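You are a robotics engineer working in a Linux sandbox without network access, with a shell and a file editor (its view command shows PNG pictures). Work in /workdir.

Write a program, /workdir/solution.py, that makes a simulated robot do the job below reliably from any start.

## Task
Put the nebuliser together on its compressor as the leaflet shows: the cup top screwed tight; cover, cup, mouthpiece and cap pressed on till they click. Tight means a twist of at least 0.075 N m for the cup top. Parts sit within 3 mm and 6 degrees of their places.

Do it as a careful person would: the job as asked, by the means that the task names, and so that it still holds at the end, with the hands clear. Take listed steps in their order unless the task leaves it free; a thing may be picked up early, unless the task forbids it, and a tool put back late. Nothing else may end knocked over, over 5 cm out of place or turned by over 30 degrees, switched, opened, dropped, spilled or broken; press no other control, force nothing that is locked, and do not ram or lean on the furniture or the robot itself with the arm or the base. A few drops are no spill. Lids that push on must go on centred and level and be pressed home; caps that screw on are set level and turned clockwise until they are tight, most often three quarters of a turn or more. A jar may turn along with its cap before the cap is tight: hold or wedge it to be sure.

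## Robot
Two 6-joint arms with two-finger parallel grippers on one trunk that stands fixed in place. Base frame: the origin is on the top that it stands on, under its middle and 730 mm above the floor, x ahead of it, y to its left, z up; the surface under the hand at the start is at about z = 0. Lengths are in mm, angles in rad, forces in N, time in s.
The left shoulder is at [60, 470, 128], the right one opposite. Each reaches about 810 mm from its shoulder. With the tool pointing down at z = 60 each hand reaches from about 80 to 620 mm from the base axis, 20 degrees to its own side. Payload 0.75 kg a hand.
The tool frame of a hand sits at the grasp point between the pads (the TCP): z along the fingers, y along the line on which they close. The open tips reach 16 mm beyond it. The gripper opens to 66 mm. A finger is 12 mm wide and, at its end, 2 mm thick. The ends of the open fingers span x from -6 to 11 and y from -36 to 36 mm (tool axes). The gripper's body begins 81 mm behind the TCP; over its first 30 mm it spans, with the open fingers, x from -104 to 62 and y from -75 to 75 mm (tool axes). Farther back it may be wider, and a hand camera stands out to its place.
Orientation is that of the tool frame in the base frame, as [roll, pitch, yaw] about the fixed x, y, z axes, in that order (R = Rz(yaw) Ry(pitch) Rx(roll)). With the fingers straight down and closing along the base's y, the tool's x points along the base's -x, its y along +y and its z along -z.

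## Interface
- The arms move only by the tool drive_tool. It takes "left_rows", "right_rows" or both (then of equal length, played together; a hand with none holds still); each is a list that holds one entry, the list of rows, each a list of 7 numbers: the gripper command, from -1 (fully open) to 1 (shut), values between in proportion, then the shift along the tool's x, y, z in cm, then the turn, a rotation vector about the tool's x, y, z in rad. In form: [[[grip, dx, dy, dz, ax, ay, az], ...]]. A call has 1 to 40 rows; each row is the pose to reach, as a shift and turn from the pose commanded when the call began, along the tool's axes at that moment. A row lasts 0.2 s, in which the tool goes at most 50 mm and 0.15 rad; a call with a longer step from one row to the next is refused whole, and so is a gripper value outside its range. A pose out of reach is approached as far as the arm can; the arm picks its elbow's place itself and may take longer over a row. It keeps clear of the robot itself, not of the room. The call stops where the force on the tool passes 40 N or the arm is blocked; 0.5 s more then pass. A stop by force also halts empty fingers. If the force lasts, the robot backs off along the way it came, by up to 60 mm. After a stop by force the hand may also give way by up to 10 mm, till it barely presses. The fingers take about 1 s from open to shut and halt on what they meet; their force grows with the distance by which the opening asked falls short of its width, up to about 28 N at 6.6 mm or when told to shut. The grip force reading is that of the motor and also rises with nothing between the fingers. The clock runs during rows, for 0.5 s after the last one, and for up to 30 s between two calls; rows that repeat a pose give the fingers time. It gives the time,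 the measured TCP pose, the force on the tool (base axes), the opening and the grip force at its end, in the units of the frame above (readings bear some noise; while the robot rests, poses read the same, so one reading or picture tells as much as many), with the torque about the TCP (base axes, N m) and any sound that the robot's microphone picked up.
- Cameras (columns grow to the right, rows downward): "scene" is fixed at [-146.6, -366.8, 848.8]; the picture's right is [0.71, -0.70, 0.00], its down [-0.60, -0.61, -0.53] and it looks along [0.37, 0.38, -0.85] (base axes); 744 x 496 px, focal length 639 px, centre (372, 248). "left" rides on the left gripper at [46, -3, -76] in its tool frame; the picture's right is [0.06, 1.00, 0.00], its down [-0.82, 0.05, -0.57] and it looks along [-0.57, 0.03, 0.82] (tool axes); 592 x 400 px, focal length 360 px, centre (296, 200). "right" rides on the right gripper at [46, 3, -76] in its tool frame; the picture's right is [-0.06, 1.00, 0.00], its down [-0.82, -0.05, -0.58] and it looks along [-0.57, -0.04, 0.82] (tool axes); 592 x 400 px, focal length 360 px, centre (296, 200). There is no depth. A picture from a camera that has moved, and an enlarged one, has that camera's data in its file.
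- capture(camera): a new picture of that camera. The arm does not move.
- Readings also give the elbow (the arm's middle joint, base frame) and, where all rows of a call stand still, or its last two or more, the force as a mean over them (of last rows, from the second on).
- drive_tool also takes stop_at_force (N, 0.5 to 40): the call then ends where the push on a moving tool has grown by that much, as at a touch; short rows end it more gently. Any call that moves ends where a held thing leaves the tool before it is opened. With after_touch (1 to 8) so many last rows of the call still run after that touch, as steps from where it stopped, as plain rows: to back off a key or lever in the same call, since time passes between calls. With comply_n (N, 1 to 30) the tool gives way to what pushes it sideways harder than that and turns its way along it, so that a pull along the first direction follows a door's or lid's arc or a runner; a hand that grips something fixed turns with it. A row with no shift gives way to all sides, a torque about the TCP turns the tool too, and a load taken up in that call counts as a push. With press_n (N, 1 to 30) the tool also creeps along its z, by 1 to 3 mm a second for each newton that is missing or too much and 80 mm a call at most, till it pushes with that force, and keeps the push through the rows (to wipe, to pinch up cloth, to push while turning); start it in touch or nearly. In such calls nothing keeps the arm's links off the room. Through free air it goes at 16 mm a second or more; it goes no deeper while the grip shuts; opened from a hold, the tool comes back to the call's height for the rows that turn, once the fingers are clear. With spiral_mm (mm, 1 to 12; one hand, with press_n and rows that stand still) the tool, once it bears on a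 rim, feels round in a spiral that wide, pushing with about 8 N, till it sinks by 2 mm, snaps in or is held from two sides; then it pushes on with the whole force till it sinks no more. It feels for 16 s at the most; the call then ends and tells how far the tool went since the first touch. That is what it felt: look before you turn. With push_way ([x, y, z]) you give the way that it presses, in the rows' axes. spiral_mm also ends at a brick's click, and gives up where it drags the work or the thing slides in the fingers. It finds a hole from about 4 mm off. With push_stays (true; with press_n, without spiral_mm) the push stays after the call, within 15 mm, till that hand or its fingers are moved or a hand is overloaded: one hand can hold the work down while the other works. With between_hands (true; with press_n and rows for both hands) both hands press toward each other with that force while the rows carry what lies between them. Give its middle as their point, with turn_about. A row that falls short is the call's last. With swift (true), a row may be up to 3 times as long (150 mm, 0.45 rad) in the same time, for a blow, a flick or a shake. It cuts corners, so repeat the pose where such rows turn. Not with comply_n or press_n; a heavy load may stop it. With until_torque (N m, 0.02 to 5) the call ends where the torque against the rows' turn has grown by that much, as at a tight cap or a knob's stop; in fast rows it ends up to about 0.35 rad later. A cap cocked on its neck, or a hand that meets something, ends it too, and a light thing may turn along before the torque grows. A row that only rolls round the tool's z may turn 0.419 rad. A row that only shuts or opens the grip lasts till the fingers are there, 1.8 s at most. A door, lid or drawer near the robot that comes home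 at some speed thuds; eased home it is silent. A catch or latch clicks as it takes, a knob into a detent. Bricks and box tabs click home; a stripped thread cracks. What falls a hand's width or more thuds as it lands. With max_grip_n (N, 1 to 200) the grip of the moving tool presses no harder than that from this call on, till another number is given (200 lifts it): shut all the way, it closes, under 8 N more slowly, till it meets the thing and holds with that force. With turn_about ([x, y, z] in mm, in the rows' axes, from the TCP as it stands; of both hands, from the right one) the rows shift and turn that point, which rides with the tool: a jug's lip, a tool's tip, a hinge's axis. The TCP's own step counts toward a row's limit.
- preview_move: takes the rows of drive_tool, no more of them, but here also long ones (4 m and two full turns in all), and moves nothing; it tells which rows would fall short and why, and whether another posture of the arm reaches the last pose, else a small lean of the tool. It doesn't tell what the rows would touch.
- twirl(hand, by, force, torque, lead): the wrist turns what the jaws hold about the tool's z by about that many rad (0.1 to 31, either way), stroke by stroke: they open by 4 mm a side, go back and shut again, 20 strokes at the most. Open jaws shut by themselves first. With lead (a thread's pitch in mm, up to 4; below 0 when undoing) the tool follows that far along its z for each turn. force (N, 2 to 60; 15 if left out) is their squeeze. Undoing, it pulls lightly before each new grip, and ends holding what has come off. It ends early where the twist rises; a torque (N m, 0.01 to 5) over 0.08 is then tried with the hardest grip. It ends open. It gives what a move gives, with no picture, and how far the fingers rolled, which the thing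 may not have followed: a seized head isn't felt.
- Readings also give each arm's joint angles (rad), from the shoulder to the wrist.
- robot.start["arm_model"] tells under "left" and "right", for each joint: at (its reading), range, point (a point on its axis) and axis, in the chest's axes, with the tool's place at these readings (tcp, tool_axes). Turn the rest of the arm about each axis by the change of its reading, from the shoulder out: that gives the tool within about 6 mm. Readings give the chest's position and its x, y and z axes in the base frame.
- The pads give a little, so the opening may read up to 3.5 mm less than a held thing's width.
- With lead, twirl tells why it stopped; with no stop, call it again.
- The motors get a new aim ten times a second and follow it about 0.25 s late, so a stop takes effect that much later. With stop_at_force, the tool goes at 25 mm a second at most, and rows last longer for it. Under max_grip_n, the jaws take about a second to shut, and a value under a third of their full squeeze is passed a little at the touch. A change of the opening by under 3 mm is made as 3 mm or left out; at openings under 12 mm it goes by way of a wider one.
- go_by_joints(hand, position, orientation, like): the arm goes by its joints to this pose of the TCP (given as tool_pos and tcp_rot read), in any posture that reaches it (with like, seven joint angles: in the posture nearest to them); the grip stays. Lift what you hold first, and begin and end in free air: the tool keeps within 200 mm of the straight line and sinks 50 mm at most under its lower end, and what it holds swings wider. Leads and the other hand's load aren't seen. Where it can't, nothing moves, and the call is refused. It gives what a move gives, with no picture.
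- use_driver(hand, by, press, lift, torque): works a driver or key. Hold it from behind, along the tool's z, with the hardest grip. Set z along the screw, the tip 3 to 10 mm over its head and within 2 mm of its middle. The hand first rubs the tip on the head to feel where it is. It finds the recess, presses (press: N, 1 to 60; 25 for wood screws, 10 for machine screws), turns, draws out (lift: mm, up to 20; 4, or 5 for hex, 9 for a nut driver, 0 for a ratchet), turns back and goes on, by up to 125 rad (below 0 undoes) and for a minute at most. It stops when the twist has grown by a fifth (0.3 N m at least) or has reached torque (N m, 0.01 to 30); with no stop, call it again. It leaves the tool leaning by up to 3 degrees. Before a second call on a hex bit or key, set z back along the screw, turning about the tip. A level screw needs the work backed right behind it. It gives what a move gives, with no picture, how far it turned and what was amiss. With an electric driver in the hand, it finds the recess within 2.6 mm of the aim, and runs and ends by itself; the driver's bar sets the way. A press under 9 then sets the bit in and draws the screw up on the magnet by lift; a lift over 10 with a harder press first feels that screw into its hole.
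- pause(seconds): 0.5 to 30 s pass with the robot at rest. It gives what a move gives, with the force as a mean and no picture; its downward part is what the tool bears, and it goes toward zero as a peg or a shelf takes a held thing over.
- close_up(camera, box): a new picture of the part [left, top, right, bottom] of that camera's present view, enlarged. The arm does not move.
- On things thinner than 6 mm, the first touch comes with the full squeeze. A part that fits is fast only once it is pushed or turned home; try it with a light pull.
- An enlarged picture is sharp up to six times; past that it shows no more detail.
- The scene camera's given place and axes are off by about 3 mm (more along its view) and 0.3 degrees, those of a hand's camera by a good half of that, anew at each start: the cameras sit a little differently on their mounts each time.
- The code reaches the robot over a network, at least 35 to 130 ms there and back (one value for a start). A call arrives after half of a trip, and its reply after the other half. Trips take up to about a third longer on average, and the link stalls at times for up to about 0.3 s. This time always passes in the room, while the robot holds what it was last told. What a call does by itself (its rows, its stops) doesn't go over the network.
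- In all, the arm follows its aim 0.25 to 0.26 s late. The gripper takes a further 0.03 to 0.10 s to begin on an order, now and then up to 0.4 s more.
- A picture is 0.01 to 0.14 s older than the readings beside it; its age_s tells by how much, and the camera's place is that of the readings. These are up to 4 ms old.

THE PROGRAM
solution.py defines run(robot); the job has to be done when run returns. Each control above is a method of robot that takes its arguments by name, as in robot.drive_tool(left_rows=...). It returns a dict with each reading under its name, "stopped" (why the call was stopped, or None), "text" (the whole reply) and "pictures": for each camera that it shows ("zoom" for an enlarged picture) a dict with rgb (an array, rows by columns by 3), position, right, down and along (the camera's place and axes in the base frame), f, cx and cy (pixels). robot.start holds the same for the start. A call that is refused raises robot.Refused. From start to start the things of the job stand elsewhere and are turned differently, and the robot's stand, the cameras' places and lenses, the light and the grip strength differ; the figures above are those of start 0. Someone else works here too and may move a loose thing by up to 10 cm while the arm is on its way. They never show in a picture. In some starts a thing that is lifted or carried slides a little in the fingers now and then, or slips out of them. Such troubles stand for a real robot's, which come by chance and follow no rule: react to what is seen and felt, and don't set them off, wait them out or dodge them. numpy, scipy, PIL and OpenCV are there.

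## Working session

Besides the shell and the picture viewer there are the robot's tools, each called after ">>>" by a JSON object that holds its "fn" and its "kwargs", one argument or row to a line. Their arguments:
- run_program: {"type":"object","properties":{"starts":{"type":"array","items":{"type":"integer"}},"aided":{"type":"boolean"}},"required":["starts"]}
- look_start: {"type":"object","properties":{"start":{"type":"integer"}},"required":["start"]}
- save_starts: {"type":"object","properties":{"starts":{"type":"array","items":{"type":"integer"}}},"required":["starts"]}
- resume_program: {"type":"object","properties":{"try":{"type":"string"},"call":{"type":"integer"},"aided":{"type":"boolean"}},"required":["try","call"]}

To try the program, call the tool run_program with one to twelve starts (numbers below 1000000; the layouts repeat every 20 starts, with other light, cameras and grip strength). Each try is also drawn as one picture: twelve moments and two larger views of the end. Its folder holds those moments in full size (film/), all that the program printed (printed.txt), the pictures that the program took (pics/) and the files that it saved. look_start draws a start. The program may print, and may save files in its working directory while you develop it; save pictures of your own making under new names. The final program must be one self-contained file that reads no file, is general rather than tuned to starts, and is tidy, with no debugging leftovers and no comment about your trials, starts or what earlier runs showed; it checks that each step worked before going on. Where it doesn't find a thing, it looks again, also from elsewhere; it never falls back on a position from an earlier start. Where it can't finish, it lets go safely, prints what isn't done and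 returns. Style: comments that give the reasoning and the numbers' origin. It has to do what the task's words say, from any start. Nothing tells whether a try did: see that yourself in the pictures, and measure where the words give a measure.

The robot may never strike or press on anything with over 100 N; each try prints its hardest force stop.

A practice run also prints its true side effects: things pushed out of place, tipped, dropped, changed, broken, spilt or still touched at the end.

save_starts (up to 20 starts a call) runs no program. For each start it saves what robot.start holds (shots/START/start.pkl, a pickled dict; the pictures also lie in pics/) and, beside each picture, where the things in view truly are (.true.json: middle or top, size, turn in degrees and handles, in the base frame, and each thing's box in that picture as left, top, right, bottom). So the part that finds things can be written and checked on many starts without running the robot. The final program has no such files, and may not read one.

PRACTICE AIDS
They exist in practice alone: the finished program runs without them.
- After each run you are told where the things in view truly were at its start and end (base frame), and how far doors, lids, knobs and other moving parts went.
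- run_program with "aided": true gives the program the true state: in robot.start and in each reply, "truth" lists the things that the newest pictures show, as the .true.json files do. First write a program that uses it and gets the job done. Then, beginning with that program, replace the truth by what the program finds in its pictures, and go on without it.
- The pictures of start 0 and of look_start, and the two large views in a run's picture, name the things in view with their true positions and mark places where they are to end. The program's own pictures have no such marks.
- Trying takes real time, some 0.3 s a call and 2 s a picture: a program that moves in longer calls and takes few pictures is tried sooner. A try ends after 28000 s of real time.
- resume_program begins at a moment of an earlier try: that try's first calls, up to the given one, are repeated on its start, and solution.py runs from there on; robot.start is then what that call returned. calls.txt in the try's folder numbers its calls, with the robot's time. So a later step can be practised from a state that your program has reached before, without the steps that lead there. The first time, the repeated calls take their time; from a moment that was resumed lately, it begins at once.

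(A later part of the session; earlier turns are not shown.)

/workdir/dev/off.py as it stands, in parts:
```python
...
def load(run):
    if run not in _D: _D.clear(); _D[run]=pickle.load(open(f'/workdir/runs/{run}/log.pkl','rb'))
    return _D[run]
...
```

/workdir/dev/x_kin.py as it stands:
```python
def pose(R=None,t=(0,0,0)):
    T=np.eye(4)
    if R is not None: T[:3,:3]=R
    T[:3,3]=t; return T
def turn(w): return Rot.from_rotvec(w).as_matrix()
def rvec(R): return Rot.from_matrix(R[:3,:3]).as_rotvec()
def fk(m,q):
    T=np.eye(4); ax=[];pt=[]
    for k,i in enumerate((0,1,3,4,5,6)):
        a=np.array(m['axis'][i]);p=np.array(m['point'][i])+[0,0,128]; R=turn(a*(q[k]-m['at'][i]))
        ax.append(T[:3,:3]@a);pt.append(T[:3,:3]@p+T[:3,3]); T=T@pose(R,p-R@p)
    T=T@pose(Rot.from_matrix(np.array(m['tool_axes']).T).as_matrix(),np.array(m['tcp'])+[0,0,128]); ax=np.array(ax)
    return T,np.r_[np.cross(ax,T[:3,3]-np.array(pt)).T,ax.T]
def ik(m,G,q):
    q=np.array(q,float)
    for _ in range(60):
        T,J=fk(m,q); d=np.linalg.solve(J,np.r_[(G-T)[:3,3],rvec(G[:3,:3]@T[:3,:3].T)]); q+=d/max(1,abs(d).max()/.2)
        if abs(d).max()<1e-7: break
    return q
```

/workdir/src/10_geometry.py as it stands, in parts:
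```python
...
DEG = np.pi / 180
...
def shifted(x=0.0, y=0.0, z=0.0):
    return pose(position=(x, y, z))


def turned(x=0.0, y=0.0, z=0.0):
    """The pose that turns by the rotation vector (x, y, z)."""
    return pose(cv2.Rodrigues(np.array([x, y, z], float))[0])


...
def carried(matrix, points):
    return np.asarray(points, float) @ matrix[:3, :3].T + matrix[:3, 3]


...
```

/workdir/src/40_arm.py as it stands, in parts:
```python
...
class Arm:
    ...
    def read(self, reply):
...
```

```bash
cd /workdir && cat src/50_hand.py src/60_job.py; cat dev/debug.py; cat dev/off.py; cat dev/ed.py
```

```text
# ----------------------------------------------------------- handling things

# Points on the hand's outside, in the tool's frame: the face and the back of
# the gripper's body, the camera, and the fingers as wide as they open.
HAND = np.array([(x, y, z) for x in np.linspace(-104, 62, 9) for y in steps(75, 18.75)
                 for z in (-81, -111)]
                + [(x, y, z) for x, z in ((40, -68), (75, -85)) for y in steps(25, 12.5)]
                + [(x, y, z) for z, out, wide in ((-15, 45, 13), (-40, 57, 22), (-62, 59, 33))
                   for x in (-wide, wide) for y in (-out, out)])
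Stance = namedtuple("Stance", "heading lean")


class Hand(Arm):
    """An arm together with what it has seen, in its own calibrated frame.

    The two arms' frames differ by a centimetre or so, so each measures for itself.
    """

    def __init__(self, robot, side, fitted):
        super().__init__(robot, side)
        self.outward = np.sign(self.shoulder[1])
        self.inward = -self.outward * 90 * DEG       # the heading toward the other arm
        self.home = hand_at((230, 340 * self.outward, 240), self.inward, 0)
        self.fitted = fitted         # part: its pose on the compressor; shared by both hands
        self.loose = {}              # part: where it last stood
        self.compressor = None
        self.part = self.hold = None     # what is held, and its pose in the tool's frame

    # room to move

    def assembly(self, but=None):
        return Shape.joined((COMPRESSOR, np.eye(4)),
                            *[(part.shape, at) for part, at in self.fitted.items() if part is not but])

    def clearance(self, goal, but=None):
        """How far the hand at goal stays from the things around it."""
        # Upright cylinders (x, y, radius, top): first the trunk and its foot.
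        posts = [(0, 0, 25, 900), (0, 0, 55, 70)]
        standing = {part: at for part, at in self.loose.items() if part is not but}
        back = 290.0
        if self.compressor is not None:
            posts += [(*carried(self.compressor, (x, y, 0))[:2], 45, DECK + 5)
                      for x, y in product((-45, 0, 45), (-25, 25))]
            standing.update({part: self.compressor @ at for part, at in self.fitted.items()
                             if part is not but})
            back = self.compressor[0, 3] + 140
        posts += [(*at[:2, 3], part.radius, at[2, 3] + part.height) for part, at in standing.items()]
        points = carried(goal, HAND)
        gaps = [np.maximum(norm(points[:, :2] - (x, y), axis=1) - radius, points[:, 2] - top).min()
                for x, y, radius, top in posts]
        # The leaflet stands behind all the rest and leans back by 20 degrees.
        back = max([back] + [at[0, 3] + 60 for at in self.loose.values()])
        return min(*gaps, (back + 0.36 * points[:, 2] - points[:, 0]).min(), points[:, 2].min() - 14)

    def safe_height(self, hanging=0.0):
        """The fingertips' height at which they, and what hangs below, pass over everything."""
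        tops = [at[2, 3] + part.height for part, at in self.fitted.items()]
        return max([98.0, *tops]) + hanging + 22

    def move_over(self, goal):
        """Rise to a safe height, cross over and come down at goal."""
        height = self.safe_height(self.part.grip_height if self.part else 0.0)
        here, there = (max(0.0, height - carried(at, TIPS)[2]) for at in (self.tool, goal))
        if here > 5:
            self.travel(shifted(z=here) @ self.tool)
        self.travel(shifted(z=there) @ goal)
        if there > 0:
            self.travel(goal)

    def viewpoint(self, point, height, heading, lean):
        """A free pose that high over a point from which it shows between the fingers, or None."""
        height = max(height, self.safe_height() - point[2])
        for more, aside in product(np.arange(0, 45, 7) * DEG, np.array([0, -15, 15]) * DEG):
            way = np.array([np.cos(heading + aside), np.sin(heading + aside), 0])
            # The camera sees the fingertips 25 degrees off the tool's axis.
            tips = point + height * ((0, 0, 1) - way * np.tan(min(lean + more + 23 * DEG, 50 * DEG)))
            goal = hand_at(tips, heading + aside, lean + more)
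            if lean + more < 42 * DEG and self.reaches(goal) and self.clearance(goal) > 15:
                return goal
        return None

    # the compressor

    def seek_compressor(self):
        for x, y in ((250, -50), (170, -50), (340, -50), (250, 60), (250, -160), (380, 50), (150, 80)):
            goal = self.viewpoint(np.array([x, y, DECK]), 170, self.inward, 0)
            if goal is not None:
                self.move_over(goal)
                view = self.view()
                found = find_compressor(view, self.assembly())
                if found is not None:
                    self.compressor = found
                    return view
        raise Trouble("the compressor is not to be seen")

    def get_bearings(self):
        """Calibrate the arm by looking at the compressor from several sides."""
        view = self.seek_compressor()
        sightings = [(self.angles, inv(view.camera) @ self.compressor)]
        self.compressor, misfit = self.calibrate(sightings)
        for aside, lean, height in ((0, 0, 110), (-45, 0, 110), (-35, 28, 85), (0, 32, 70),
                                    (35, 28, 85), (45, 0, 110)):
            middle = carried(self.compressor, (0, 0, DECK))
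            goal = self.viewpoint(middle, height, self.bearing(middle) + aside * DEG, lean * DEG)
            if goal is None:
                continue
            self.move_over(goal)
            view = self.view()
            found = fit([view], self.assembly(), self.compressor, 9, self.compressor,
                        [30, 30, 30, 0.1, 0.1, 0.1])
            if found.support > 0.55:
                sightings.append((self.angles, inv(view.camera) @ found.pose))
                self.compressor, misfit = self.calibrate(sightings)
            say("cal", found.support, misfit)
        say("errors", self.errors[:9] / DEG, self.errors[9:12], self.compressor[:3, 3], heading_of(self.compressor) / DEG)
        if len(sightings) < 4 or misfit > 6:
            self.compressor = None
            raise Trouble("the views of the compressor do not agree")

    def view(self, around=None):
        view = self.look(around)
        if self.part:
            view.screens.append((self.part.shape, self.tool @ self.hold))
        return view

    def track(self, reach, but=None):
        """Measure anew where the compressor is, by all on it but one part."""
        view = self.view()
        if but:
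            view.screens.append((but.shape, self.compressor @ self.fitted[but]))
        level = shifted(*self.compressor[:2, 3]) @ turned(z=heading_of(self.compressor))
        found = fit([view], self.assembly(but), self.compressor, reach, level,
                    [3, 3, 1, 0.002, 0.002, 0.02])
        say("track", found.support, difference(found.pose @ shifted(z=DECK), self.compressor @ shifted(z=DECK))[:3], found.pose[2, 3])
        if found.support < 0.45:
            raise Trouble("the compressor is no longer where it was")
        self.compressor = found.pose
        return view

    # picking up

    def spot(self, part, around, reach):
        """Look for a loose part from here; True if it shows."""
        view = self.view()
        view.screens.append((self.assembly(), self.compressor))
        found = find_part(view, part, around, reach)
        say("spot", part.name, found and found.pose[:3, 3], found and heading_of(found.pose) / DEG, found and found.support)
        if found:
            self.loose[part] = found.pose
        return found is not None

    def seek(self, part):
        """Look over this arm's side of the table until the part shows."""
        for x, y in ((250, 230), (140, 230), (350, 230), (250, 330), (250, 130), (120, 330), (370, 330)):
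            point = np.array([x, y * self.outward, 0.0])
            goal = self.viewpoint(point, 230, self.inward, -12 * DEG)
            if goal is None:
                continue
            self.move_over(goal)
            view = self.view()
            view.screens.append((self.assembly(), self.compressor))
            for other in TRAYS[self.side]:
                if other not in self.fitted and other not in self.loose:
                    found = find_part(view, other, point, 200)
                    say("seek", other.name, found and found.pose[:3, 3], found and found.support)
                    if found:
                        self.loose[other] = found.pose
            if part in self.loose:
                return
        raise Trouble(f"the {part.name} is not to be seen")

    def grasp(self, part, at, stance):
        return hand_at(carried(at, (0, 0, part.grip_height)), *stance)

    def usable(self, part, at, stance):
        """Whether the hand can come down from a safe height to hold the part there."""
        low = self.grasp(part, at, stance)
        high = shifted(z=self.safe_height(part.grip_height) - carried(low, TIPS)[2]) @ low
        return self.clearance(low, but=part) > 8 and self.reaches(low) and self.reaches(high)

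    def plan(self, part):
        """A stance to pick the part up in such that it can also be set in its seat."""
        stands, seat = self.loose[part], self.compressor @ part.seat
        asides = sorted(np.arange(-180, 180, 10) * DEG, key=abs)
        options = sorted(product(np.arange(12, 50, 4) * DEG, asides),
                         key=lambda option: option[0] + 0.2 * abs(option[1]))
        for lean, aside in options:
            placing = Stance(self.bearing(seat[:3, 3]) + aside, lean)
            if not self.usable(part, seat, placing):
                continue
            headings = ([self.bearing(stands[:3, 3]) + aside for aside in asides] if part.round
                        else [placing.heading + heading_of(stands) - heading_of(seat)])
            for heading in headings:
                if self.usable(part, stands, Stance(heading, lean)):
                    say("plan", part.name, heading / DEG, placing.heading / DEG, lean / DEG)
                    return Stance(heading, lean), placing
        raise Trouble(f"the {self.side} hand has no way to bring the {part.name} to its seat")

    def measure(self, part, expected, reach, slack):
        """The part's Fit in an enlarged view."""
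        corners = carried(expected, part.shape.bits[:, 0])
        middle = corners.mean(0)
        view = self.look(middle + (corners - middle) * (1.1 + reach / part.radius))
        view.screens.append((self.assembly(but=part), self.compressor))
        near = np.array([shifted(*shift) @ expected
                         for shift in product(steps(reach, reach / 6), repeat=3)])
        merit = scan(view, view.directions(reach / 6 * view.scale(middle)), part.shape, expected, near)
        strayed = norm((inv(expected) @ near)[:, :3, 3] / slack[:3], axis=1)
        return fit([view], part.shape, near[(merit - 0.01 * strayed).argmax()], 1.5, expected, slack)

    def approach(self, part):
        """Bring the open fingers round the part; returns the stance for setting it in."""
        self.opening = WIDE
        if part not in self.loose:
            self.seek(part)
        above = part.height - part.grip_height
        for _ in range(4):       # it may be moved while the hand is on its way
            picking, placing = self.plan(part)
            before = self.loose.pop(part)
            self.move_over(self.grasp(part, before, picking) @ shifted(15, 0, -above - 35))
            if not self.spot(part, before[:3, 3], 120):
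                break
            stands = self.loose[part]
            if norm(difference(stands, before) * [1, 1, 1, 0, 0, 60]) > 12:
                continue
            goal = self.grasp(part, stands, picking)
            self.opening = min(WIDE, part.grip_width + 22)
            self.travel(shifted(z=above + 8) @ goal)
            self.settle(goal)
            found = self.measure(part, stands, 3, [2, 2, 0.7, 0.003, 0.003, 0.05])
            say("at grasp", found.support, difference(found.pose, stands)[:3])
            if found.support > 0.5:
                self.loose[part] = found.pose
                self.settle(self.grasp(part, found.pose, picking))
                return picking, placing
            self.opening = WIDE
        raise Trouble(f"the {part.name} is no longer where it was")

    def pick(self, part):
        picking, placing = self.approach(part)
        self.grip(part.grip_width + 5)
        self.grip(0)
        say("gap", self.gap)
        stands = self.loose.pop(part)
        if abs(self.gap + 1.5 - part.grip_width) > 3:
            self.grip(WIDE)
            raise Trouble(f"the fingers closed to {self.gap:.0f} mm on the {part.name}")
        if part.round:           # its frame is chosen so that the hand ends up as planned
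            turn = heading_of(self.compressor @ part.seat) - placing.heading + picking.heading
            stands = stands @ turned(z=turn - heading_of(stands))
        self.part, self.hold = part, inv(self.tool) @ stands
        self.travel(shifted(z=25) @ self.tool, 8)      # slowly: some parts stand on pegs

    def check_hold(self):
        """Measure how the part sits in the fingers now."""
        part = self.part
        if self.gap < part.grip_width - 8:
            raise Trouble(f"the {part.name} has slipped out of the fingers")
        found = self.measure(part, self.tool @ self.hold, 5, [1, 1, 0.7, 0.02, 0.02, 0.02])
        d = difference(found.pose, self.tool @ self.hold)
        say("hold", found.support, d[:3], d[3:] / DEG, "grip point", carried(inv(self.tool) @ found.pose, (0, 0, part.grip_height)), self.gap)
        if found.support > 0.5:
            self.hold = inv(self.tool) @ found.pose

    # putting together

    def offset(self, seat):
        """Where the held part's foot is, in its seat's frame."""
        return (inv(seat) @ self.tool @ self.hold)[:3, 3]

    def holding_at(self, seat, height):
        return seat @ shifted(z=height) @ inv(self.hold)

    def step_down(self, seat, by):
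        """Lower the held part a little, centring it on the way; returns how far it sank."""
        x, y, height = self.offset(seat)
        stopped = self.nudge(self.holding_at(seat @ shifted(0.4 * x, 0.4 * y), height - by))
        if stopped:
            raise Trouble(stopped)
        say("   step", self.offset(seat), tilt_of(inv(seat) @ self.tool @ self.hold) / DEG, self.force)
        return height - self.offset(seat)[2]

    def line_up(self):
        """Bring the held part just over its counterpart; returns its seat."""
        part = self.part
        self.move_over(self.holding_at(self.compressor @ part.seat, part.meets + 22))
        self.track(4)
        self.nudge(self.holding_at(self.compressor @ part.seat, part.meets + 14))
        self.check_hold()
        self.nudge(self.holding_at(self.compressor @ part.seat, part.meets + 9))
        return self.compressor @ part.seat

    def lower(self, seat):
        """Go down in small steps until the part rests; returns its height over the seat."""
        stalls = 0
        while stalls < 3 and self.offset(seat)[2] > -2:
            stalls = stalls + 1 if self.step_down(seat, 2) < 0.7 else 0
        return self.offset(seat)[2]

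    def press(self, limit, travel):
        """Push harder and harder, up to limit N or for travel mm; True at a click."""
        start, aims = self.tool, []
        while not self.heard and self.force[2] < limit and len(aims) < 14:
            aims.append(self.aim)
            if self.nudge(self.tool, push=3.0):
                return bool(self.heard)      # the stop has taken the push off
            say("   press", difference(self.tool, start)[:3], self.force)
            if start[2, 3] - self.tool[2, 3] > travel:
                break
        if aims:
            self.drive(aims[::-1])
        return bool(self.heard)

    def let_go(self):
        part, self.part, self.hold = self.part, None, None
        self.nudge(self.tool, push=-5.0)
        self.grip(part.grip_width + 12)
        self.travel(shifted(z=part.height - part.grip_height + 15) @ self.tool, 12)
        self.opening = WIDE

    def place(self):
        """Set the held part onto its counterpart and let go; True if it clicked."""
        part = self.part
        for _ in range(5):
            seat = self.line_up()
            self.heard.clear()
            height = self.lower(seat)
            say("lowered", height)
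            if height < part.meets - 4:
                break
        else:
            raise Trouble(f"the {part.name} does not go onto its seat")
        # The fingers slide on a part from about 20 N on.
        clicked = part.fit == "click" and self.press(20, max(height, 0) + 2.5)
        say("end", self.offset(seat), clicked)
        self.fitted[part] = part.seat @ shifted(z=height * (part.fit == "screw"))
        self.let_go()
        return clicked

    def inspect(self, part):
        """Look at a part on the compressor; returns its pose in its seat's frame."""
        middle = carried(self.compressor @ part.seat, (0, 0, part.height / 2))
        for aside in (0, -35, 35):
            goal = self.viewpoint(middle, 45, self.bearing(middle) + aside * DEG, 20 * DEG)
            if goal is None:
                continue
            self.opening = WIDE
            self.move_over(goal)
            self.track(4, but=part)
            found = self.measure(part, self.compressor @ self.fitted[part], 4,
                                 [0.7, 0.7, 3, 0.02, 0.02, 0.1])
            off = inv(self.compressor @ part.seat) @ found.pose
            say("inspect", part.name, found.support, off[:3, 3], turn_of(off) / DEG)
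            if found.support > 0.5:
                return off
        del self.fitted[part]
        raise Trouble(f"the {part.name} is not to be seen on its seat")

    def press_home(self, part):
        """Push on the part's top with both fingertips; True at a click."""
        top = carried(self.compressor @ part.seat, (0, 0, part.height + 1))
        heading = self.bearing(top)
        for lean in np.arange(5, 50, 4) * DEG:
            # Leaning fingertips touch with their edge, 5 mm from their middle.
            goal = hand_at(top, heading, lean) @ shifted(-4.5, 0, -1)
            if self.reaches(shifted(z=25) @ goal):
                break
        self.opening = part.press_gap
        self.move_over(shifted(z=20) @ goal)
        self.heard.clear()
        self.settle(shifted(z=2) @ goal)
        for _ in range(3):
            self.nudge(shifted(z=-1) @ goal)
        clicked = self.press(34, 6)
        self.travel(shifted(z=20) @ goal, 12)
        return clicked

    def strokes(self, part):
        """The most upright poses in which the hand can go far round the part, clockwise."""
        at = self.compressor @ self.fitted[part]
        headings = self.bearing(at[:3, 3]) - steps(150, 10) * DEG
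        for lean in np.arange(0, 40, 5) * DEG:
            poses = [self.grasp(part, at, (heading, lean)) @ shifted(x=2) for heading in headings]
            runs = groupby(poses, lambda goal: self.reaches(goal, 590) and self.clearance(goal, part) > 8)
            longest = max((list(run) for free, run in runs if free), key=len, default=[])
            if len(longest) > 8:
                return longest[0], (len(longest) - 1) * 10 * DEG
        raise Trouble(f"there is no room to turn the {part.name}")

    def twist(self, axis, turns, **options):
        """Turn the hand clockwise about an upright axis, to each of turns in one row."""
        angles, aims = self.angles, []
        extra = self.unchain(self.aim, angles) - angles
        for turn in turns:
            angles = self.solve(axis @ turned(z=-turn) @ inv(axis) @ self.tool, angles)
            aims.append(self.chain(angles + extra)[0])
        return any(self.drive(aims[first:first + 25], **options) for first in range(0, len(aims), 25))

    def screw(self, part):
        """Turn the part clockwise, stroke by stroke; True once it withstands a twist."""
        for _ in range(12):
            first, stroke = self.strokes(part)
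            axis = self.compressor @ part.seat
            self.opening = WIDE
            self.travel(shifted(z=14) @ first)
            self.settle(first)
            self.grip(part.grip_width + 5)
            # So light a grip slips at about 0.3 N m, which spares the thread.
            self.grip(0, max_grip_n=15)
            self.nudge(self.tool, push=3.0)
            tight = False
            if self.twist(axis, np.arange(0.08, stroke, 0.08), until_torque=0.12):
                before = self.tool
                self.twist(axis, [0.025] * 4)
                say("twist", difference(self.tool, before)[5], self.torque)
                tight = abs(difference(self.tool, before)[5]) < 0.01
            say("stroke", stroke, self.gap, carried(inv(axis) @ self.tool, TIPS), self.force)
            self.grip(WIDE, max_grip_n=200)
            self.fitted[part] = part.seat @ shifted(z=0 if tight else 2)
            if tight:
                return True
        return False

    def put_on(self, part):
        """Do one step of the leaflet, or what is left of it."""
        fast = part.fit == "loose"
        if part not in self.fitted:
            if self.part is None:
                self.pick(part)
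            fast |= self.place()
        off = self.inspect(part)
        if not fast:
            if part.fit == "screw":
                at = self.compressor @ self.fitted[part]
                self.move_over(shifted(z=20) @ self.grasp(part, at, (self.bearing(at[:3, 3]), 25 * DEG)))
                fast = self.screw(part)
                self.travel(shifted(z=20) @ self.grasp(part, at, (self.bearing(at[:3, 3]), 25 * DEG)))
            else:
                fast = self.press_home(part)
            off = self.inspect(part)
        if not fast:
            raise Trouble(f"the {part.name} is on its seat but not fast")
        print("DONE", part.name)


def run(robot):
    fitted = {}
    hands = {side: Hand(robot, side, fitted) for side in TRAYS}
    for hand in hands.values():
        hand.go_by_joints(hand.home)
    for side, hand in hands.items():
        hand.get_bearings()
        hand.move_over(hand.home)
    for side, hand in hands.items():
        for part in TRAYS[side]:
            for attempt in range(3):
                try:
                    hand.put_on(part)
                    break
                except Trouble as trouble:
                    print("TROUBLE", trouble)
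                    if hand.part and hand.gap < hand.part.grip_width - 8:
                        hand.part = hand.hold = None
            else:
                return
        hand.move_over(hand.home)


# ======================= DEBUG TAIL =======================
import pickle as _pk, time as _time, traceback as _tb
_SPY=[]; _LOG=[]; _FITS=[]; _N=[0]
class _Spy:
    def __init__(s,robot): s._r=robot; s.start=robot.start; s.Refused=robot.Refused; s.last=robot.start; s.t=0; s.truth={}; _SPY.append(s)
    def __getattr__(s,name):
        f=getattr(s._r,name)
        def g(**kw):
            r=f(**kw); _N[0]+=1
            _LOG.append((name,kw,{k:v for k,v in r.items() if k!='pictures'}))
            for p in r.get('pictures',{}).values(): p['n']=_N[0]
            if 'time' in r: s.last=r; s.t=r['time']
            if r.get('truth'): s.truth={**getattr(s,'truth',{}),**{t['name']:t for t in r['truth']}}
            extra=[l for l in r['text'].splitlines() if not l.startswith(('time','left_','right_','chest','left joints','right joints','taken','stops so far')) and 'times; it has' not in l]
            if extra: print('   !!',_N[0],name,extra)
            return r
        return g
_vi=View.__init__
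def _vinit(s,picture,camera,screens=()):
    _vi(s,picture,camera,screens); s.picture=picture
    if 'n' in picture: _VIEWS[picture['n']]=(camera,s.screens); _PICS[picture['n']]={**picture,'rgb':cv2.imencode('.png',picture['rgb'])[1]}
View.__init__=_vinit
_fit=fit
def overlay(v,shape,at):
    im=cv2.resize(v.picture['rgb'],None,fx=1.5,fy=1.5,interpolation=cv2.INTER_CUBIC)
    for p in (v.pixels(carried(at,v.edges(shape,at)[0]))+.5)*1.5-.5:
        cv2.circle(im,tuple(np.round(p*8).astype(int)),7,(255,0,0),-1,cv2.LINE_AA,3)
    return im
def fit(views,shape,guess,reach,expected,slack):
    r=_fit(views,shape,guess,reach,expected,slack)
    name=next((p.name.replace(' ','') for p in LEAFLET_ORDER if p.shape is shape),'comp')
    for v in views:
        im=overlay(v,shape,r.pose); cv2.putText(im,'%.2f'%r.support,(5,50),0,.8,(255,255,0),2)
        key=(v.picture.get('n',0),name)
        if r.support>=_BEST.get(key,0): _BEST[key]=r.support; cv2.imwrite('o%04d_%s.jpg'%key,im[:,:,::-1])
        _PICS[key[0]]={**v.picture,'rgb':cv2.imencode('.png',v.picture['rgb'])[1]} if key[0] not in _PICS else _PICS[key[0]]
    _FITS.append(dict(name=name,views=[(v.picture.get('n',0),v.camera,[(s.solids,a) for s,a in v.screens]) for v in views],guess=guess,reach=reach,expected=expected,slack=slack,pose=r.pose,support=r.support))
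    return r
_VIEWS={}; _BEST={}; _PICS={}
def say(*a):
    print('[%d]'%_N[0],*[np.round(x,2) if isinstance(x,(np.ndarray,float)) else x for x in a])
_run=run
def run(robot):
    np.set_printoptions(suppress=True,linewidth=200,precision=2)
    t=_time.process_time(); w=_time.time()
    try: _run(_Spy(robot))
    except Exception: _tb.print_exc(file=__import__('sys').stdout)
    _pk.dump(dict(log=_LOG,fits=_FITS,pics=_PICS,views={n:(n,c,[(s.solids,a) for s,a in S]) for n,(c,S) in _VIEWS.items()},start=_SPY[0].start),open('log.pkl','wb'))
    print('cpu %.0f wall %.0f'%(_time.process_time()-t,_time.time()-w))
def truth(*names,camera='scene'):
    r=_SPY[0].capture(camera=camera)
    return [(t['name'],t['centre'],t['yaw'],t['tilt']) for t in r.get('truth',[]) if t['name'] in names]
import sys,pickle,glob,time
exec(''.join(open(f).read() for f in sorted(glob.glob('/workdir/src/[0-9]*.py'))))
np.set_printoptions(suppress=True,precision=2,linewidth=200)
def say(*a): pass
PARTS={p.name.replace(' ',''):p for p in LEAFLET_ORDER}
_D={}
def load(run):
    if run not in _D: _D.clear(); _D[run]=pickle.load(open(f'/workdir/runs/{run}/log.pkl','rb'))
    return _D[run]
def mkview(D,v):
    n,cam,scr=v; p=dict(D['pics'][n]); p['rgb']=cv2.imdecode(p['rgb'],1); S=[]
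    for sol,a in scr: s=Shape([]); s.solids=sol; S.append((s,a))
    V=View(p,cam,S); V.picture=p; V.n=n; return V
def getfit(run,n,name=None):
    D=load(run); f=[f for f in D['fits'] if f['views'][-1][0]==n and name in(None,f['name'])][-1]; return mkview(D,f['views'][-1]),f
def overlay(v,shape,at,k=1.5):
    im=cv2.resize(v.picture['rgb'],None,fx=k,fy=k,interpolation=cv2.INTER_CUBIC)
    for p in (v.pixels(carried(at,v.edges(shape,at)[0]))+.5)*k-.5:
        cv2.circle(im,tuple(np.round(p*8).astype(int)),7,(255,0,0),-1,cv2.LINE_AA,3)
    return im
def save(ims,cols=3):
    ims=list(ims)
    while len(ims)%cols: ims.append(np.zeros_like(ims[0]))
    cv2.imwrite('/workdir/pics/m.png',np.vstack([np.hstack(ims[i:i+cols]) for i in range(0,len(ims),cols)])[:,:,::-1])
import re
def sub(f,a,b,n=1):
    p='/workdir/'+f; s=open(p).read()
    assert s.count(a)>=1,('missing',a)
    assert n==0 or s.count(a)==n,('count',s.count(a),a)
    open(p,'w').write(s.replace(a,b))
def between(f,a,b,new):
    p='/workdir/'+f; s=open(p).read(); i=s.index(a); j=s.index(b,i+1) if b else len(s)
    open(p,'w').write(s[:i]+new+s[j:])
```

```bash
cd /workdir; ls runs; ls runs/019_start0 | head -30; ls shots; ls dev; nproc
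```

```text
002_start1
003_start18
004_start8
005_start1
005_start13
005_start14
005_start17
005_start7
005_start8
006_start18
006_start7
007_start18
008_start14
008_start18
009_start0
010_start0
011_start0
012_start0
013_start0
014_start0
015_start0
016_start0
017_start0
018_start0
019_start0
019_start10
019_start14
019_start5
calls.txt
film
film.png
log.pkl
o0000_comp.jpg
o0004_comp.jpg
o0006_comp.jpg
o0008_comp.jpg
o0010_comp.jpg
o0012_comp.jpg
o0014_comp.jpg
o0016_comp.jpg
o0019_comp.jpg
o0021_comp.jpg
o0023_comp.jpg
o0025_comp.jpg
o0027_comp.jpg
o0029_comp.jpg
o0031_comp.jpg
o0034_airfilter.jpg
o0034_baffle.jpg
o0034_cup.jpg
o0034_filtercover.jpg
o0037_airfilter.jpg
o0042_airfilter.jpg
o0049_comp.jpg
o0051_airfilter.jpg
o0070_comp.jpg
o0071_airfilter.jpg
o0074_filtercover.jpg
0
1
10
11
12
13
14
15
16
17
18
19
2
3
4
5
6
7
8
9
_res.py
cal004.pkl
cal1.py
debug.py
dims.py
dims1.py
dims2.py
ed.py
fr1.py
fr2.py
fr3.py
fr4.py
fr5.py
lag.py
mkresume.py
off.py
prof.py
t_comp.py
tips.py
vis0.py
x_base.py
x_kin.py
x_push.py
x_screw.py
2
```

View /workdir/start0/pics/000_scene.png

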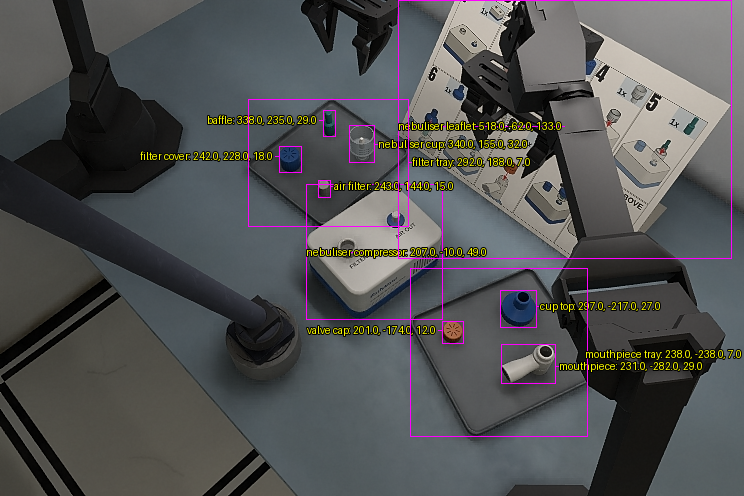

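```bash
cd /workdir && cat > dev/layouts.py <<'E'
exec(open('/workdir/dev/off.py').read())
import json
for s in range(20):
    T={}
    for f in glob.glob(f'/workdir/shots/{s}/**/*.true.json',recursive=True):
        J=json.load(open(f))
        for t in (J if isinstance(J,list) else J.get('things',J)): T[t['name']]=t
    st=pickle.load(open(f'/workdir/shots/{s}/start.pkl','rb'))
    c=T['nebuliser compressor']
    at=shifted(*c['centre'][:2])@turned(z=c['yaw']*DEG)
    o=carried(at,(39.9,0,0))[:2]; k=carried(at,(-44.8,4.9,0))[:2]
    L=np.array([60,470]);R=np.array([60,-470])
    print(s,'comp',np.round(c['centre'][:2]),round(c['yaw']),'out',np.round(o),'L %d R %d'%(norm(o-L),norm(o-R)),'sock L %d R %d'%(norm(k-L),norm(k-R)), ' '.join('%s(%d,%d)'%(n.split()[-1][:4],*T[n]['centre'][:2]) for n in ['air filter','filter cover','nebuliser cup','baffle','cup top','mouthpiece','valve cap','nebuliser leaflet'] if n in T))
E
python3 dev/layouts.py; cat runs/019_start0/printed.txt | grep -v "   step\|   press" | cut -c1-170 | head -120
```

```text
0 comp [207. -10.] -5 out [247. -13.] L 518 R 493 sock L 482 R 479 filt(243,144) cove(242,228) cup(340,155) baff(338,235) top(297,-217) mout(231,-282) cap(201,-174) leaf(518,-62)
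1 comp [294. -89.] -180 out [254. -89.] L 591 R 427 sock L 629 R 468 filt(287,130) cove(291,214) cup(385,136) baff(387,216) top(357,-267) mout(301,-342) cap(256,-238) leaf(579,-102)
2 comp [273. -58.] -64 out [290. -94.] L 609 R 441 sock L 524 R 495 filt(287,149) cove(289,233) cup(385,157) baff(385,237) top(343,-248) mout(297,-329) cap(240,-232) leaf(614,-12)
3 comp [161.  -5.] -119 out [142. -40.] L 516 R 437 sock L 456 R 517 filt(136,178) cove(140,262) cup(234,184) baff(236,264) top(222,-182) mout(182,-267) cap(117,-174) leaf(437,61)
4 comp [185. -64.] -112 out [ 170. -101.] L 581 R 385 sock L 515 R 469 filt(211,172) cove(222,255) cup(309,170) baff(318,249) top(286,-250) mout(246,-334) cap(182,-242) leaf(467,-146)
5 comp [182.  -8.] 91 out [181.  32.] L 454 R 516 sock L 536 R 433 filt(149,166) cove(161,249) cup(247,162) baff(257,242) top(204,-216) mout(142,-285) cap(106,-178) leaf(472,6)
6 comp [174. -75.] 170 out [135. -68.] L 543 R 408 sock L 579 R 413 filt(200,152) cove(199,236) cup(298,164) baff(295,244) top(328,-287) mout(278,-365) cap(226,-265) leaf(496,32)
7 comp [320. -76.] -84 out [ 324. -116.] L 642 R 441 sock L 564 R 510 filt(295,170) cove(292,254) cup(392,184) baff(387,264) top(403,-294) mout(353,-371) cap(301,-271) leaf(610,33)
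8 comp [213. -18.] -130 out [187. -49.] L 533 R 440 sock L 493 R 517 filt(249,174) cove(242,258) cup(345,192) baff(337,272) top(351,-234) mout(307,-316) cap(247,-220) leaf(545,7)
9 comp [205. -86.] -87 out [ 207. -126.] L 613 R 374 sock L 531 R 453 filt(212,164) cove(216,248) cup(310,170) baff(312,250) top(292,-250) mout(255,-335) cap(188,-245) leaf(519,-18)
10 comp [369. -68.] -75 out [ 379. -107.] L 659 R 483 sock L 578 R 539 filt(310,165) cove(299,249) cup(406,189) baff(393,268) top(389,-288) mout(335,-363) cap(288,-261) leaf(603,-153)
11 comp [155.  -9.] -88 out [156. -49.] L 527 R 432 sock L 445 R 515 filt(79,159) cove(86,243) cup(177,162) baff(182,242) top(162,-215) mout(110,-292) cap(60,-191) leaf(386,-23)
12 comp [206.   2.] -109 out [193. -36.] L 522 R 454 sock L 458 R 538 filt(140,194) cove(144,278) cup(238,200) baff(240,280) top(242,-189) mout(216,-279) cap(137,-198) leaf(465,14)
13 comp [161. -63.] -66 out [177. -99.] L 581 R 388 sock L 497 R 458 filt(187,175) cove(202,258) cup(285,168) baff(297,247) top(295,-262) mout(276,-353) cap(192,-278) leaf(517,-111)
14 comp [304. -12.] 114 out [288.  24.] L 500 R 544 sock L 584 R 488 filt(238,166) cove(240,250) cup(336,175) baff(336,255) top(346,-227) mout(310,-313) cap(241,-223) leaf(542,20)
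15 comp [257. -16.] -143 out [225. -40.] L 536 R 460 sock L 519 R 532 filt(252,188) cove(257,272) cup(350,194) baff(353,274) top(355,-234) mout(333,-325) cap(251,-248) leaf(559,-114)
16 comp [306. -23.] -54 out [329. -55.] L 590 R 494 sock L 505 R 535 filt(238,171) cove(250,254) cup(336,167) baff(346,246) top(345,-219) mout(307,-304) cap(241,-213) leaf(550,-70)
17 comp [217. -52.] 18 out [255. -40.] L 545 R 472 sock L 543 R 424 filt(219,138) cove(202,220) cup(313,168) baff(295,246) top(336,-284) mout(299,-370) cap(231,-280) leaf(522,0)
18 comp [313. -75.] -99 out [ 307. -114.] L 634 R 432 sock L 567 R 512 filt(313,175) cove(324,258) cup(411,173) baff(420,252) top(371,-255) mout(325,-336) cap(268,-239) leaf(609,-12)
19 comp [265. -99.] 1 out [305. -98.] L 618 R 445 sock L 587 R 407 filt(289,110) cove(288,195) cup(386,122) baff(383,202) top(348,-243) mout(306,-326) leaf(560,-38)
[6] cal 0.87 0.95
[8] cal 0.9 0.93
[10] cal 0.8 1.7
[12] cal 0.84 1.82
[14] cal 0.85 2.07
[16] cal 0.86 1.93
[16] errors [ 0.02 -0.49  0.32  3.59 -0.61 -0.28  0.14 -0.17  0.07] [-0.19  0.24 -0.52] [199.32 -15.98   0.  ] -6.15
[21] cal 0.87 0.89
[23] cal 0.81 1.31
[25] cal 0.81 1.78
[27] cal 0.82 2.25
[29] cal 0.83 2.21
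[31] cal 0.89 2.26
[31] errors [-0.   -0.16  0.66  0.08 -1.05  1.59 -0.12 -0.25  0.17] [-0.06  0.13 -0.78] [208.76 -10.95   0.  ] -5.52
[34] seek air filter [238.38 137.76   3.9 ] 0.93
[34] seek filter cover [239.3  221.65   4.31] 0.85
[34] seek cup [336.61 146.36   2.45] 0.82
[34] seek baffle [335.53 226.86   3.82] 0.89
[34] plan air filter -61.78 -78.7 12.0
[37] spot air filter [238.22 137.36   4.19] -0.05 0.9
[42] at grasp 0.99 [-0.2  -0.    0.11]
[44] gap 17.5
[49] track 0.88 [ 0.08 -0.14 -0.06] -0.06
[51] hold 0.96 [-0.38 -0.29  0.2 ] [-0.12  0.02 -0.01] grip point [ 2.25  0.05 13.56] 17.5
[64] lowered 0.19
[64] end [ 0.18 -0.25  0.19] False
[70] track 0.76 [ 0.58 -0.17 -0.4 ] -0.46
[71] inspect air filter 0.97 [-0.44  0.07  0.54] [-0.03  0.08  0.23]
DONE air filter
[71] plan filter cover -54.19 -78.64 12.0
[74] spot filter cover [239.85 221.24   4.37] 0.12 0.96
[79] at grasp 0.94 [-0.24 -0.02 -0.1 ]
[81] gap 32.9
[86] track 0.81 [-0.38  0.08 -0.02] -0.48
[88] hold 0.94 [-0.49 -0.17  0.16] [-0.03  0.15 -0.17] grip point [ 3.38  0.07 14.8 ] 32.9
[101] lowered 1.6
   !! 103 drive_tool ['heard: snap']
[104] end [-0.17  0.12  0.37] True
[110] track 0.97 [0.55 0.27 0.13] -0.36
[111] inspect filter cover 0.98 [-0.8  -0.14  0.11] [ 0.08  0.14 -0.89]
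DONE filter cover
[111] plan cup -59.49 -69.86 12.0
[114] spot cup [335.99 146.23   3.88] -0.72 0.77
[119] at grasp 0.8 [ 0.28 -0.5  -0.3 ]
[126] gap 40.8
[131] track 0.99 [-0.68 -0.78  0.25] -0.11
[133] hold 0.84 [0.06 0.67 1.02] [-0.27  0.16  0.05] grip point [ 3.64  0.06 13.31] 40.8
[146] lowered 1.3
[151] end [-0.12 -0.14  1.08] False
[157] track 0.93 [-0.43  0.62  0.62] 0.52
[158] inspect cup 0.8 [ 0.73 -1.27  0.53] [-0.81 -0.4   1.61]
   !! 171 drive_tool ['heard: snap']
[175] track 0.95 [ 0.2  -0.04 -0.12] 0.39
[176] inspect cup 0.8 [ 1.08 -1.39 -1.69] [-0.44 -0.38  0.69]
DONE cup
[176] plan baffle -61.44 -69.97 12.0
[179] spot baffle [335.44 226.36   3.79] 0.31 0.96
[184] at grasp 0.93 [-0.42  0.36  0.6 ]
[186] gap 10.6
[191] track 0.93 [-0.29  0.    0.02] 0.41
[193] hold 0.96 [-1.08 -0.25  0.23] [-0.14 -0.18  0.03] grip point [ 4.22  0.09 14.21] 10.6
[213] lowered -0.25
[213] end [ 0.06 -0.44 -0.25] False
[219] track 0.87 [0.09 0.04 0.34] 0.76
[220] inspect baffle 0.99 [ 0.26 -0.19 -0.51] [ 0.58  0.07 -0.81]
DONE baffle
[223] seek cup top [ 298.71 -217.06    2.23] 0.88
[223] seek mouthpiece [ 252.72 -289.86    2.22] 0.78
[223] seek valve cap [ 203.44 -173.39    3.36] 0.86
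[223] plan cup top 76.67 67.52 12.0
[226] spot cup top [ 298.85 -216.89    3.25] 0.43 0.97
[235] at grasp 0.86 [-0.21  0.02  0.05]
[243] gap 47.8
[248] track 0.86 [-0.14  0.37  0.84] 0.84
[250] hold 0.93 [-0.58 -0.17  0.17] [-0.02  0.01 -0.  ] grip point [ 5.01 -0.37 13.52] 47.8
[262] lowered 3.97
[262] end [0.11 0.56 3.97] False
[268] track 0.86 [-0.29  0.06 -0.76] 0.09
[269] inspect cup top 0.96 [0.35 0.68 4.47] [-0.25  0.15  0.9 ]
[282] stroke 5.24 48.0 [0.02 0.78 5.93] [-1.9 -3.6  0. ]
   !! 298 drive_tool ['stopped in row 5 (right hand): the torque grew by the amount asked; the commanded pose is now the measured one']
[299] twist -0.0 [ 0.16 -0.16  0.06]
[299] stroke 5.24 48.2 [-1.73  1.15  3.12] [ -3.6 -10.2  -6.8]
[305] track 0.86 [-0.21 -0.25  0.6 ] 0.68
[306] inspect cup top 0.97 [ 0.49  0.99 -0.4 ] [-0.19  0.13 -0.47]
DONE cup top
[306] plan mouthpiece -36.87 67.58 12.0
[310] spot mouthpiece [ 252.51 -290.68    3.29] -109.94 0.79
[315] at grasp 0.78 [ 0.21 -0.25 -0.14]
[317] gap 20.4
[322] track 0.97 [ 0.43  0.32 -0.59] 0.09
[324] hold 0.79 [ 0.58 -0.4   0.24] [ 0.26 -0.08 -0.66] grip point [ 3.17 -0.38 14.88] 20.4
[334] lowered 16.17
[337] track 0.97 [ 0.07 -0.07 -0.03] 0.06
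[339] hold 0.75 [ 0.01 -0.08  0.03] [-0.07 -0.03 -0.14] grip point [ 3.19 -0.38 14.84] 20.4
[358] lowered 5.04
[360] end [0.15 0.56 4.53] False
[365] track 0.97 [-0.17 -0.5   0.88] 0.94
[366] inspect mouthpiece 0.71 [-0.25  0.4   3.84] [-0.63  0.14  0.2 ]
   !! 381 drive_tool ['heard: snap']
[385] track 0.96 [ 0.14  0.11 -0.11] 0.83
[386] inspect mouthpiece 0.71 [-0.12  0.79 -0.85] [-0.01 -0.48  0.15]
DONE mouthpiece
[386] plan valve cap 64.21 67.53 12.0
[389] spot valve cap [ 205.33 -173.56    2.98] -0.1 0.95
[395] at grasp 0.99 [ 0.1  -0.2   0.14]
[397] gap 26.6
[402] track 0.92 [-0.24  0.57 -0.57] 0.26
[404] hold 0.99 [-0.37  0.44 -0.15] [0.07 0.18 0.  ] grip point [ 2.38 -0.39 14.1 ] 26.6
[416] lowered 1.28
   !! 423 drive_tool ['heard: snap']
[424] end [-0.08 -1.59  0.26] True
[429] track 0.76 [ 0.39 -0.21 -0.1 ] 0.16
[430] inspect valve cap 0.97 [-0.26 -0.37 -0.11] [ 1.27 -0.47 -0.48]
DONE valve cap
cpu 48 wall 499
```

```bash
cd /workdir && cat runs/019_start10/printed.txt | cut -c1-150 | sed -n '14,400p' | awk 'NR>40' | head -150
```

```text
[101]    step [ 0.08 -0.42  4.35] 0.13 [ 1.9 -2.7  5.8]
[102]    step [ 0.12 -0.18  1.83] 0.05 [ 0.8 -3.2  4.7]
[103]    step [ 0.59 -0.09  1.12] 0.11 [ 2.3 -4.1  7.8]
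[104]    step [0.9  0.06 1.  ] 0.22 [ 2.7 -4.5  7.9]
[105]    step [1.03 0.04 0.87] 0.45 [ 5.1 -8.5 13.7]
[106]    step [1.01 0.01 0.78] 0.41 [-2.2  3.6  9. ]
[106] lowered 0.78
[107]    press [ 0.1  0.  -0. ] [ 5.5 -7.4 14.5]
[108]    press [ 0.    0.11 -0.09] [ 1.2 -1.7 14.7]
[109]    press [-0.2   0.2  -0.18] [ 5.8 -9.7 18.9]
[110]    press [-0.58  0.72 -0.43] [ 4.6 -9.5 20.7]
[111] end [ 0.13 -0.23  0.51] False
[117] track 0.93 [-0.24 -0.63  0.59] -0.24
[118] inspect filter cover 0.94 [-0.17  0.21  1.03] [-0.2  -0.14  1.46]
[126]    press [ 0.08  0.1  -0.12] [  8.8 -12.2  14.7]
[127]    press [-0.13  0.3  -0.22] [ 1.3 -2.7 13.2]
[128]    press [-0.83  1.2  -0.48] [ 4.9 -7.  18.2]
   !! 129 drive_tool ['heard: snap']
[129]    press [-0.63  1.21 -0.96] [-2.4  3.6 14.4]
[133] track 0.93 [0.52 0.12 0.26] 0.01
[134] inspect filter cover 0.95 [-0.18  0.12 -0.31] [-0.07 -0.19 -0.47]
DONE filter cover
[136] seek cup None None
[138] seek cup None None
[140] seek cup [399.71 197.69   3.68] 0.58
[140] plan cup -68.72 -60.8 36.0
[143] spot cup [401.45 195.14   5.55] -1.12 0.67
[148] at grasp 0.73 [ 0.44 -0.7  -0.3 ]
[152] gap 40.3
[157] track 1.0 [-1.94  1.4  -0.4 ] -0.39
[159] hold 0.86 [-0.19  0.4   0.1 ] [ 0.08 -0.04 -0.01] grip point [ 3.66  0.13 14.53] 40.3
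[161]    step [ 0.07  0.28 22.57] 0.23 [ 11.5 -22.3   2.8]
[162]    step [ 0.01  0.09 22.37] 0.23 [ 12.9 -22.1   2.1]
[163]    step [ 0.01  0.09 22.37] 0.23 [ 11.9 -21.    3.1]
[163] lowered 22.37
[167] track 1.0 [-0.25  0.39  0.2 ] -0.19
[169] hold 0.84 [-0.11  0.15  0.07] [ 0.09 -0.01 -0.03] grip point [ 3.74  0.06 14.4 ] 40.3
[171]    step [ 0.44  0.83 19.02] 0.12 [-3.1  5.9  0.4]
[172]    step [-0.31  0.49 17.05] 0.22 [ 4.3 -5.   5.1]
[173]    step [-0.67 -0.68 11.33] 0.43 [ 4.6 -7.9  4. ]
[174]    step [ 0.98 -0.06 10.41] 0.15 [  6.4 -10.6   3.7]
[175]    step [1.35 0.3  9.92] 0.26 [  7.5 -10.9   5.7]
[176]    step [1.11 0.63 9.41] 0.4 [-1.   1.2  2.1]
[177]    step [1.08 0.65 9.42] 0.29 [-2.1  4.8  1.3]
[177] lowered 9.42
[178]    press [-0.29  3.09 -4.97] [ 2.2 -4.7  2.6]
[179]    press [-0.58  3.94 -6.2 ] [-2.   2.7  4. ]
[180]    press [-0.68  3.83 -6.21] [ 0.6 -0.2  7.4]
[181]    press [-0.64  3.76 -6.28] [  8.5 -15.8  15.5]
[182]    press [-0.85  3.85 -6.38] [ 5.9 -9.7 14.4]
[183]    press [-1.52  4.91 -6.79] [ 2.2 -4.6 14.9]
[184]    press [-1.81  5.33 -7.16] [  5.2 -13.1  19.2]
[185]    press [ -4.63  10.35 -17.88] [ 4.1 -7.8 20.8]
   !! 186 drive_tool ['stopped in row 2 (left hand): the held thing left the tool; the commanded pose is now the measured one']
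[186] end [-25.42 -16.45 -42.14] False
[192] track 0.99 [ 2.21 -2.14 -1.14] -1.32
[193] inspect cup 0.81 [0.9  0.55 0.48] [ 0.36 -0.67  3.82]
[202]    press [-0.01  0.21 -0.2 ] [ 1.3 -3.2  7.2]
[203]    press [0.32 1.96 0.3 ] [-0.6  1.4  8.3]
[204]    press [0.31 2.06 0.2 ] [  5.6 -11.9  17. ]
[205]    press [0.62 3.49 0.26] [ 10.9 -18.   20.6]
[206]    press [0.6  3.9  0.16] [  4.7 -10.7  21.2]
[207]    press [0.91 5.04 0.12] [  5.9 -11.1  24. ]
[208]    press [0.5  5.45 0.04] [ 2.4 -5.7 25.7]
[209]    press [ 0.4   6.38 -0.31] [ 1.7 -3.4 26.8]
[210]    press [ 0.31  6.49 -0.4 ] [  6.  -12.4  33.4]
   !! 211 drive_tool ['stopped in row 1 (left hand): the force on the tool passed its limit at 50 N (the readings are from after the stop); the comman
[214] track 0.98 [-0.2   0.06 -0.09] -1.42
[215] inspect cup 0.79 [1.39 0.38 0.42] [ 0.29 -0.74 -2.68]
TROUBLE the cup is on its seat but not fast
[217] track 0.97 [ 0.11 -0.05 -0.07] -1.49
[218] inspect cup 0.79 [ 0.03 -0.04  0.91] [-0.13  0.37  2.22]
[228]    press [-0.34  0.82 -0.19] [  5.6 -10.   10.9]
[229]    press [-1.13  2.57 -0.59] [ 3.8 -6.1 14. ]
[230]    press [-1.24  2.88 -0.58] [ 10.3 -17.5  19.3]
   !! 231 drive_tool ['heard: snap']
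[231]    press [-1.55  3.28 -0.86] [ 10.6 -18.5  23.3]
[235] track 0.97 [-0.14  0.15  0.07] -1.42
[236] inspect cup 0.8 [-0.03  0.02 -0.38] [-0.05  0.31  1.54]
DONE cup
[236] plan baffle -60.47 -60.81 40.0
[240] spot baffle [388.12 273.35   5.4 ] -1.8 0.98
[246] at grasp 0.86 [-0.51  0.86  0.39]
[252] gap 10.3
[258] track 0.0 [-1.3   1.27  0.43] -0.99
TROUBLE the compressor is no longer where it was
[262] track 0.0 [0. 0. 0.] -1.42
TROUBLE the compressor is no longer where it was
[265] track 0.0 [0. 0. 0.] -1.42
TROUBLE the compressor is no longer where it was
cpu 23 wall 240
```

```bash
cd /workdir && cat dev/lag.py; cat dev/fr5.py | head -60
```

```text
import sys,pickle; sys.path.insert(0,'/workdir')
from solution import *
np.set_printoptions(suppress=True,precision=1,linewidth=200,floatmode='fixed',sign=' ')
def series(run,side):
    D=pickle.load(open(f'/workdir/runs/{run}/log.pkl','rb'))
    class R: start=D['start']
    A=Arm(R,side); out=[]
    for n,(name,kw,r) in enumerate(D['log'],1):
        if name=='go_by_joints' and kw['hand']==side:
            A.read(r); A.aim=pose(Rotation.from_euler('xyz',kw['orientation']).as_matrix(),kw['position'])
        elif name=='drive_tool' and side+'_rows' in kw:
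            rows=np.array(kw[side+'_rows'][0]); row=rows[-1]; A.read(r)
            A.aim=A.reading if r['stopped'] else A.aim@shifted(*row[1:4]*10)@turned(*row[4:])
            out.append(dict(n=n,rows=len(rows),c=A.unchain(A.aim,A.angles),q=A.angles.copy(),f=A.force,t=r['time'],J=A.chain(A.angles)[1],sb=A.sag_and_band(A.angles)))
    return out
if __name__=='__main__':
    S=series(sys.argv[1],sys.argv[2]); a,b=int(sys.argv[3]),int(sys.argv[4])
    f=lambda v:' '.join('%5.1f'%x for x in v*1000)
    for p,s in zip(S,S[1:]):
        if a<=s['n']<=b: print(s['n'],s['rows'],'dc',f(s['c']-p['c']),'| dq',f(s['q']-p['q']),'| lag',f(s['c']-s['q']))
    s=[s for s in S if s['n']<=b][-1]; print(s['J'][:3],f(s['sb'][0]),f(s['sb'][1]))
import sys,pickle,cv2,glob
exec(open('dev/x_base.py').read()); exec(open('dev/x_kin.py').read())
np.set_printoptions(suppress=True,linewidth=250)
for f in sorted(glob.glob('runs/008*')):
    side='left'
    L=pickle.load(open(f'{f}/log.pkl','rb')); m=L[0]['arm_model'][side]
    A=[];b=[];LG=[];G=[];Q=[];TG=[]
    for d in L:
        if d['tag'][0]!='j': continue
        q=np.delete(d[side+'_joint angles'],2); q=ik(m,pose(Rot.from_euler('xyz',d[side+'_tcp_rot']).as_matrix(),d[side+'_tool_pos']),q)
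        lag=ik(m,pose(d['cR'],d['cp']),q)-q; J=fk(m,q)[1]; J[:3]/=1000
        M=-np.linalg.inv(J.T)[:3]; g=J[2]; TG.append(d['tag'])
        A.append(np.c_[M*lag,-(M*g)[:,[1,2,4]],M[:,[0,1,2]]]); b.append(d[side+'_force']); LG.append(lag); G.append(g); Q.append(q)
    A=np.vstack(A); b=np.concatenate(b); x=np.linalg.lstsq(A,b,rcond=None)[0]
    print(f,side,x.round(1),'res',(A@x-b).reshape(-1,3).std(0).round(1),'of',b.reshape(-1,3).std(0).round(1))
    LG=np.array(LG)[1:]*1000;G=np.array(G)[1:];dQ=np.diff(Q,axis=0);TG=np.array(TG)[1:]
    for t in np.unique(TG):
      o=[]
      for j in range(6):
        o.append('/'.join('%.0f(%.1f)'%(LG[k,j].mean(),LG[k,j].std()) for k in[(TG==t)&(dQ[:,j]*s>.006) for s in(-1,1)]))
      print(t,*o,sep='  ')
```

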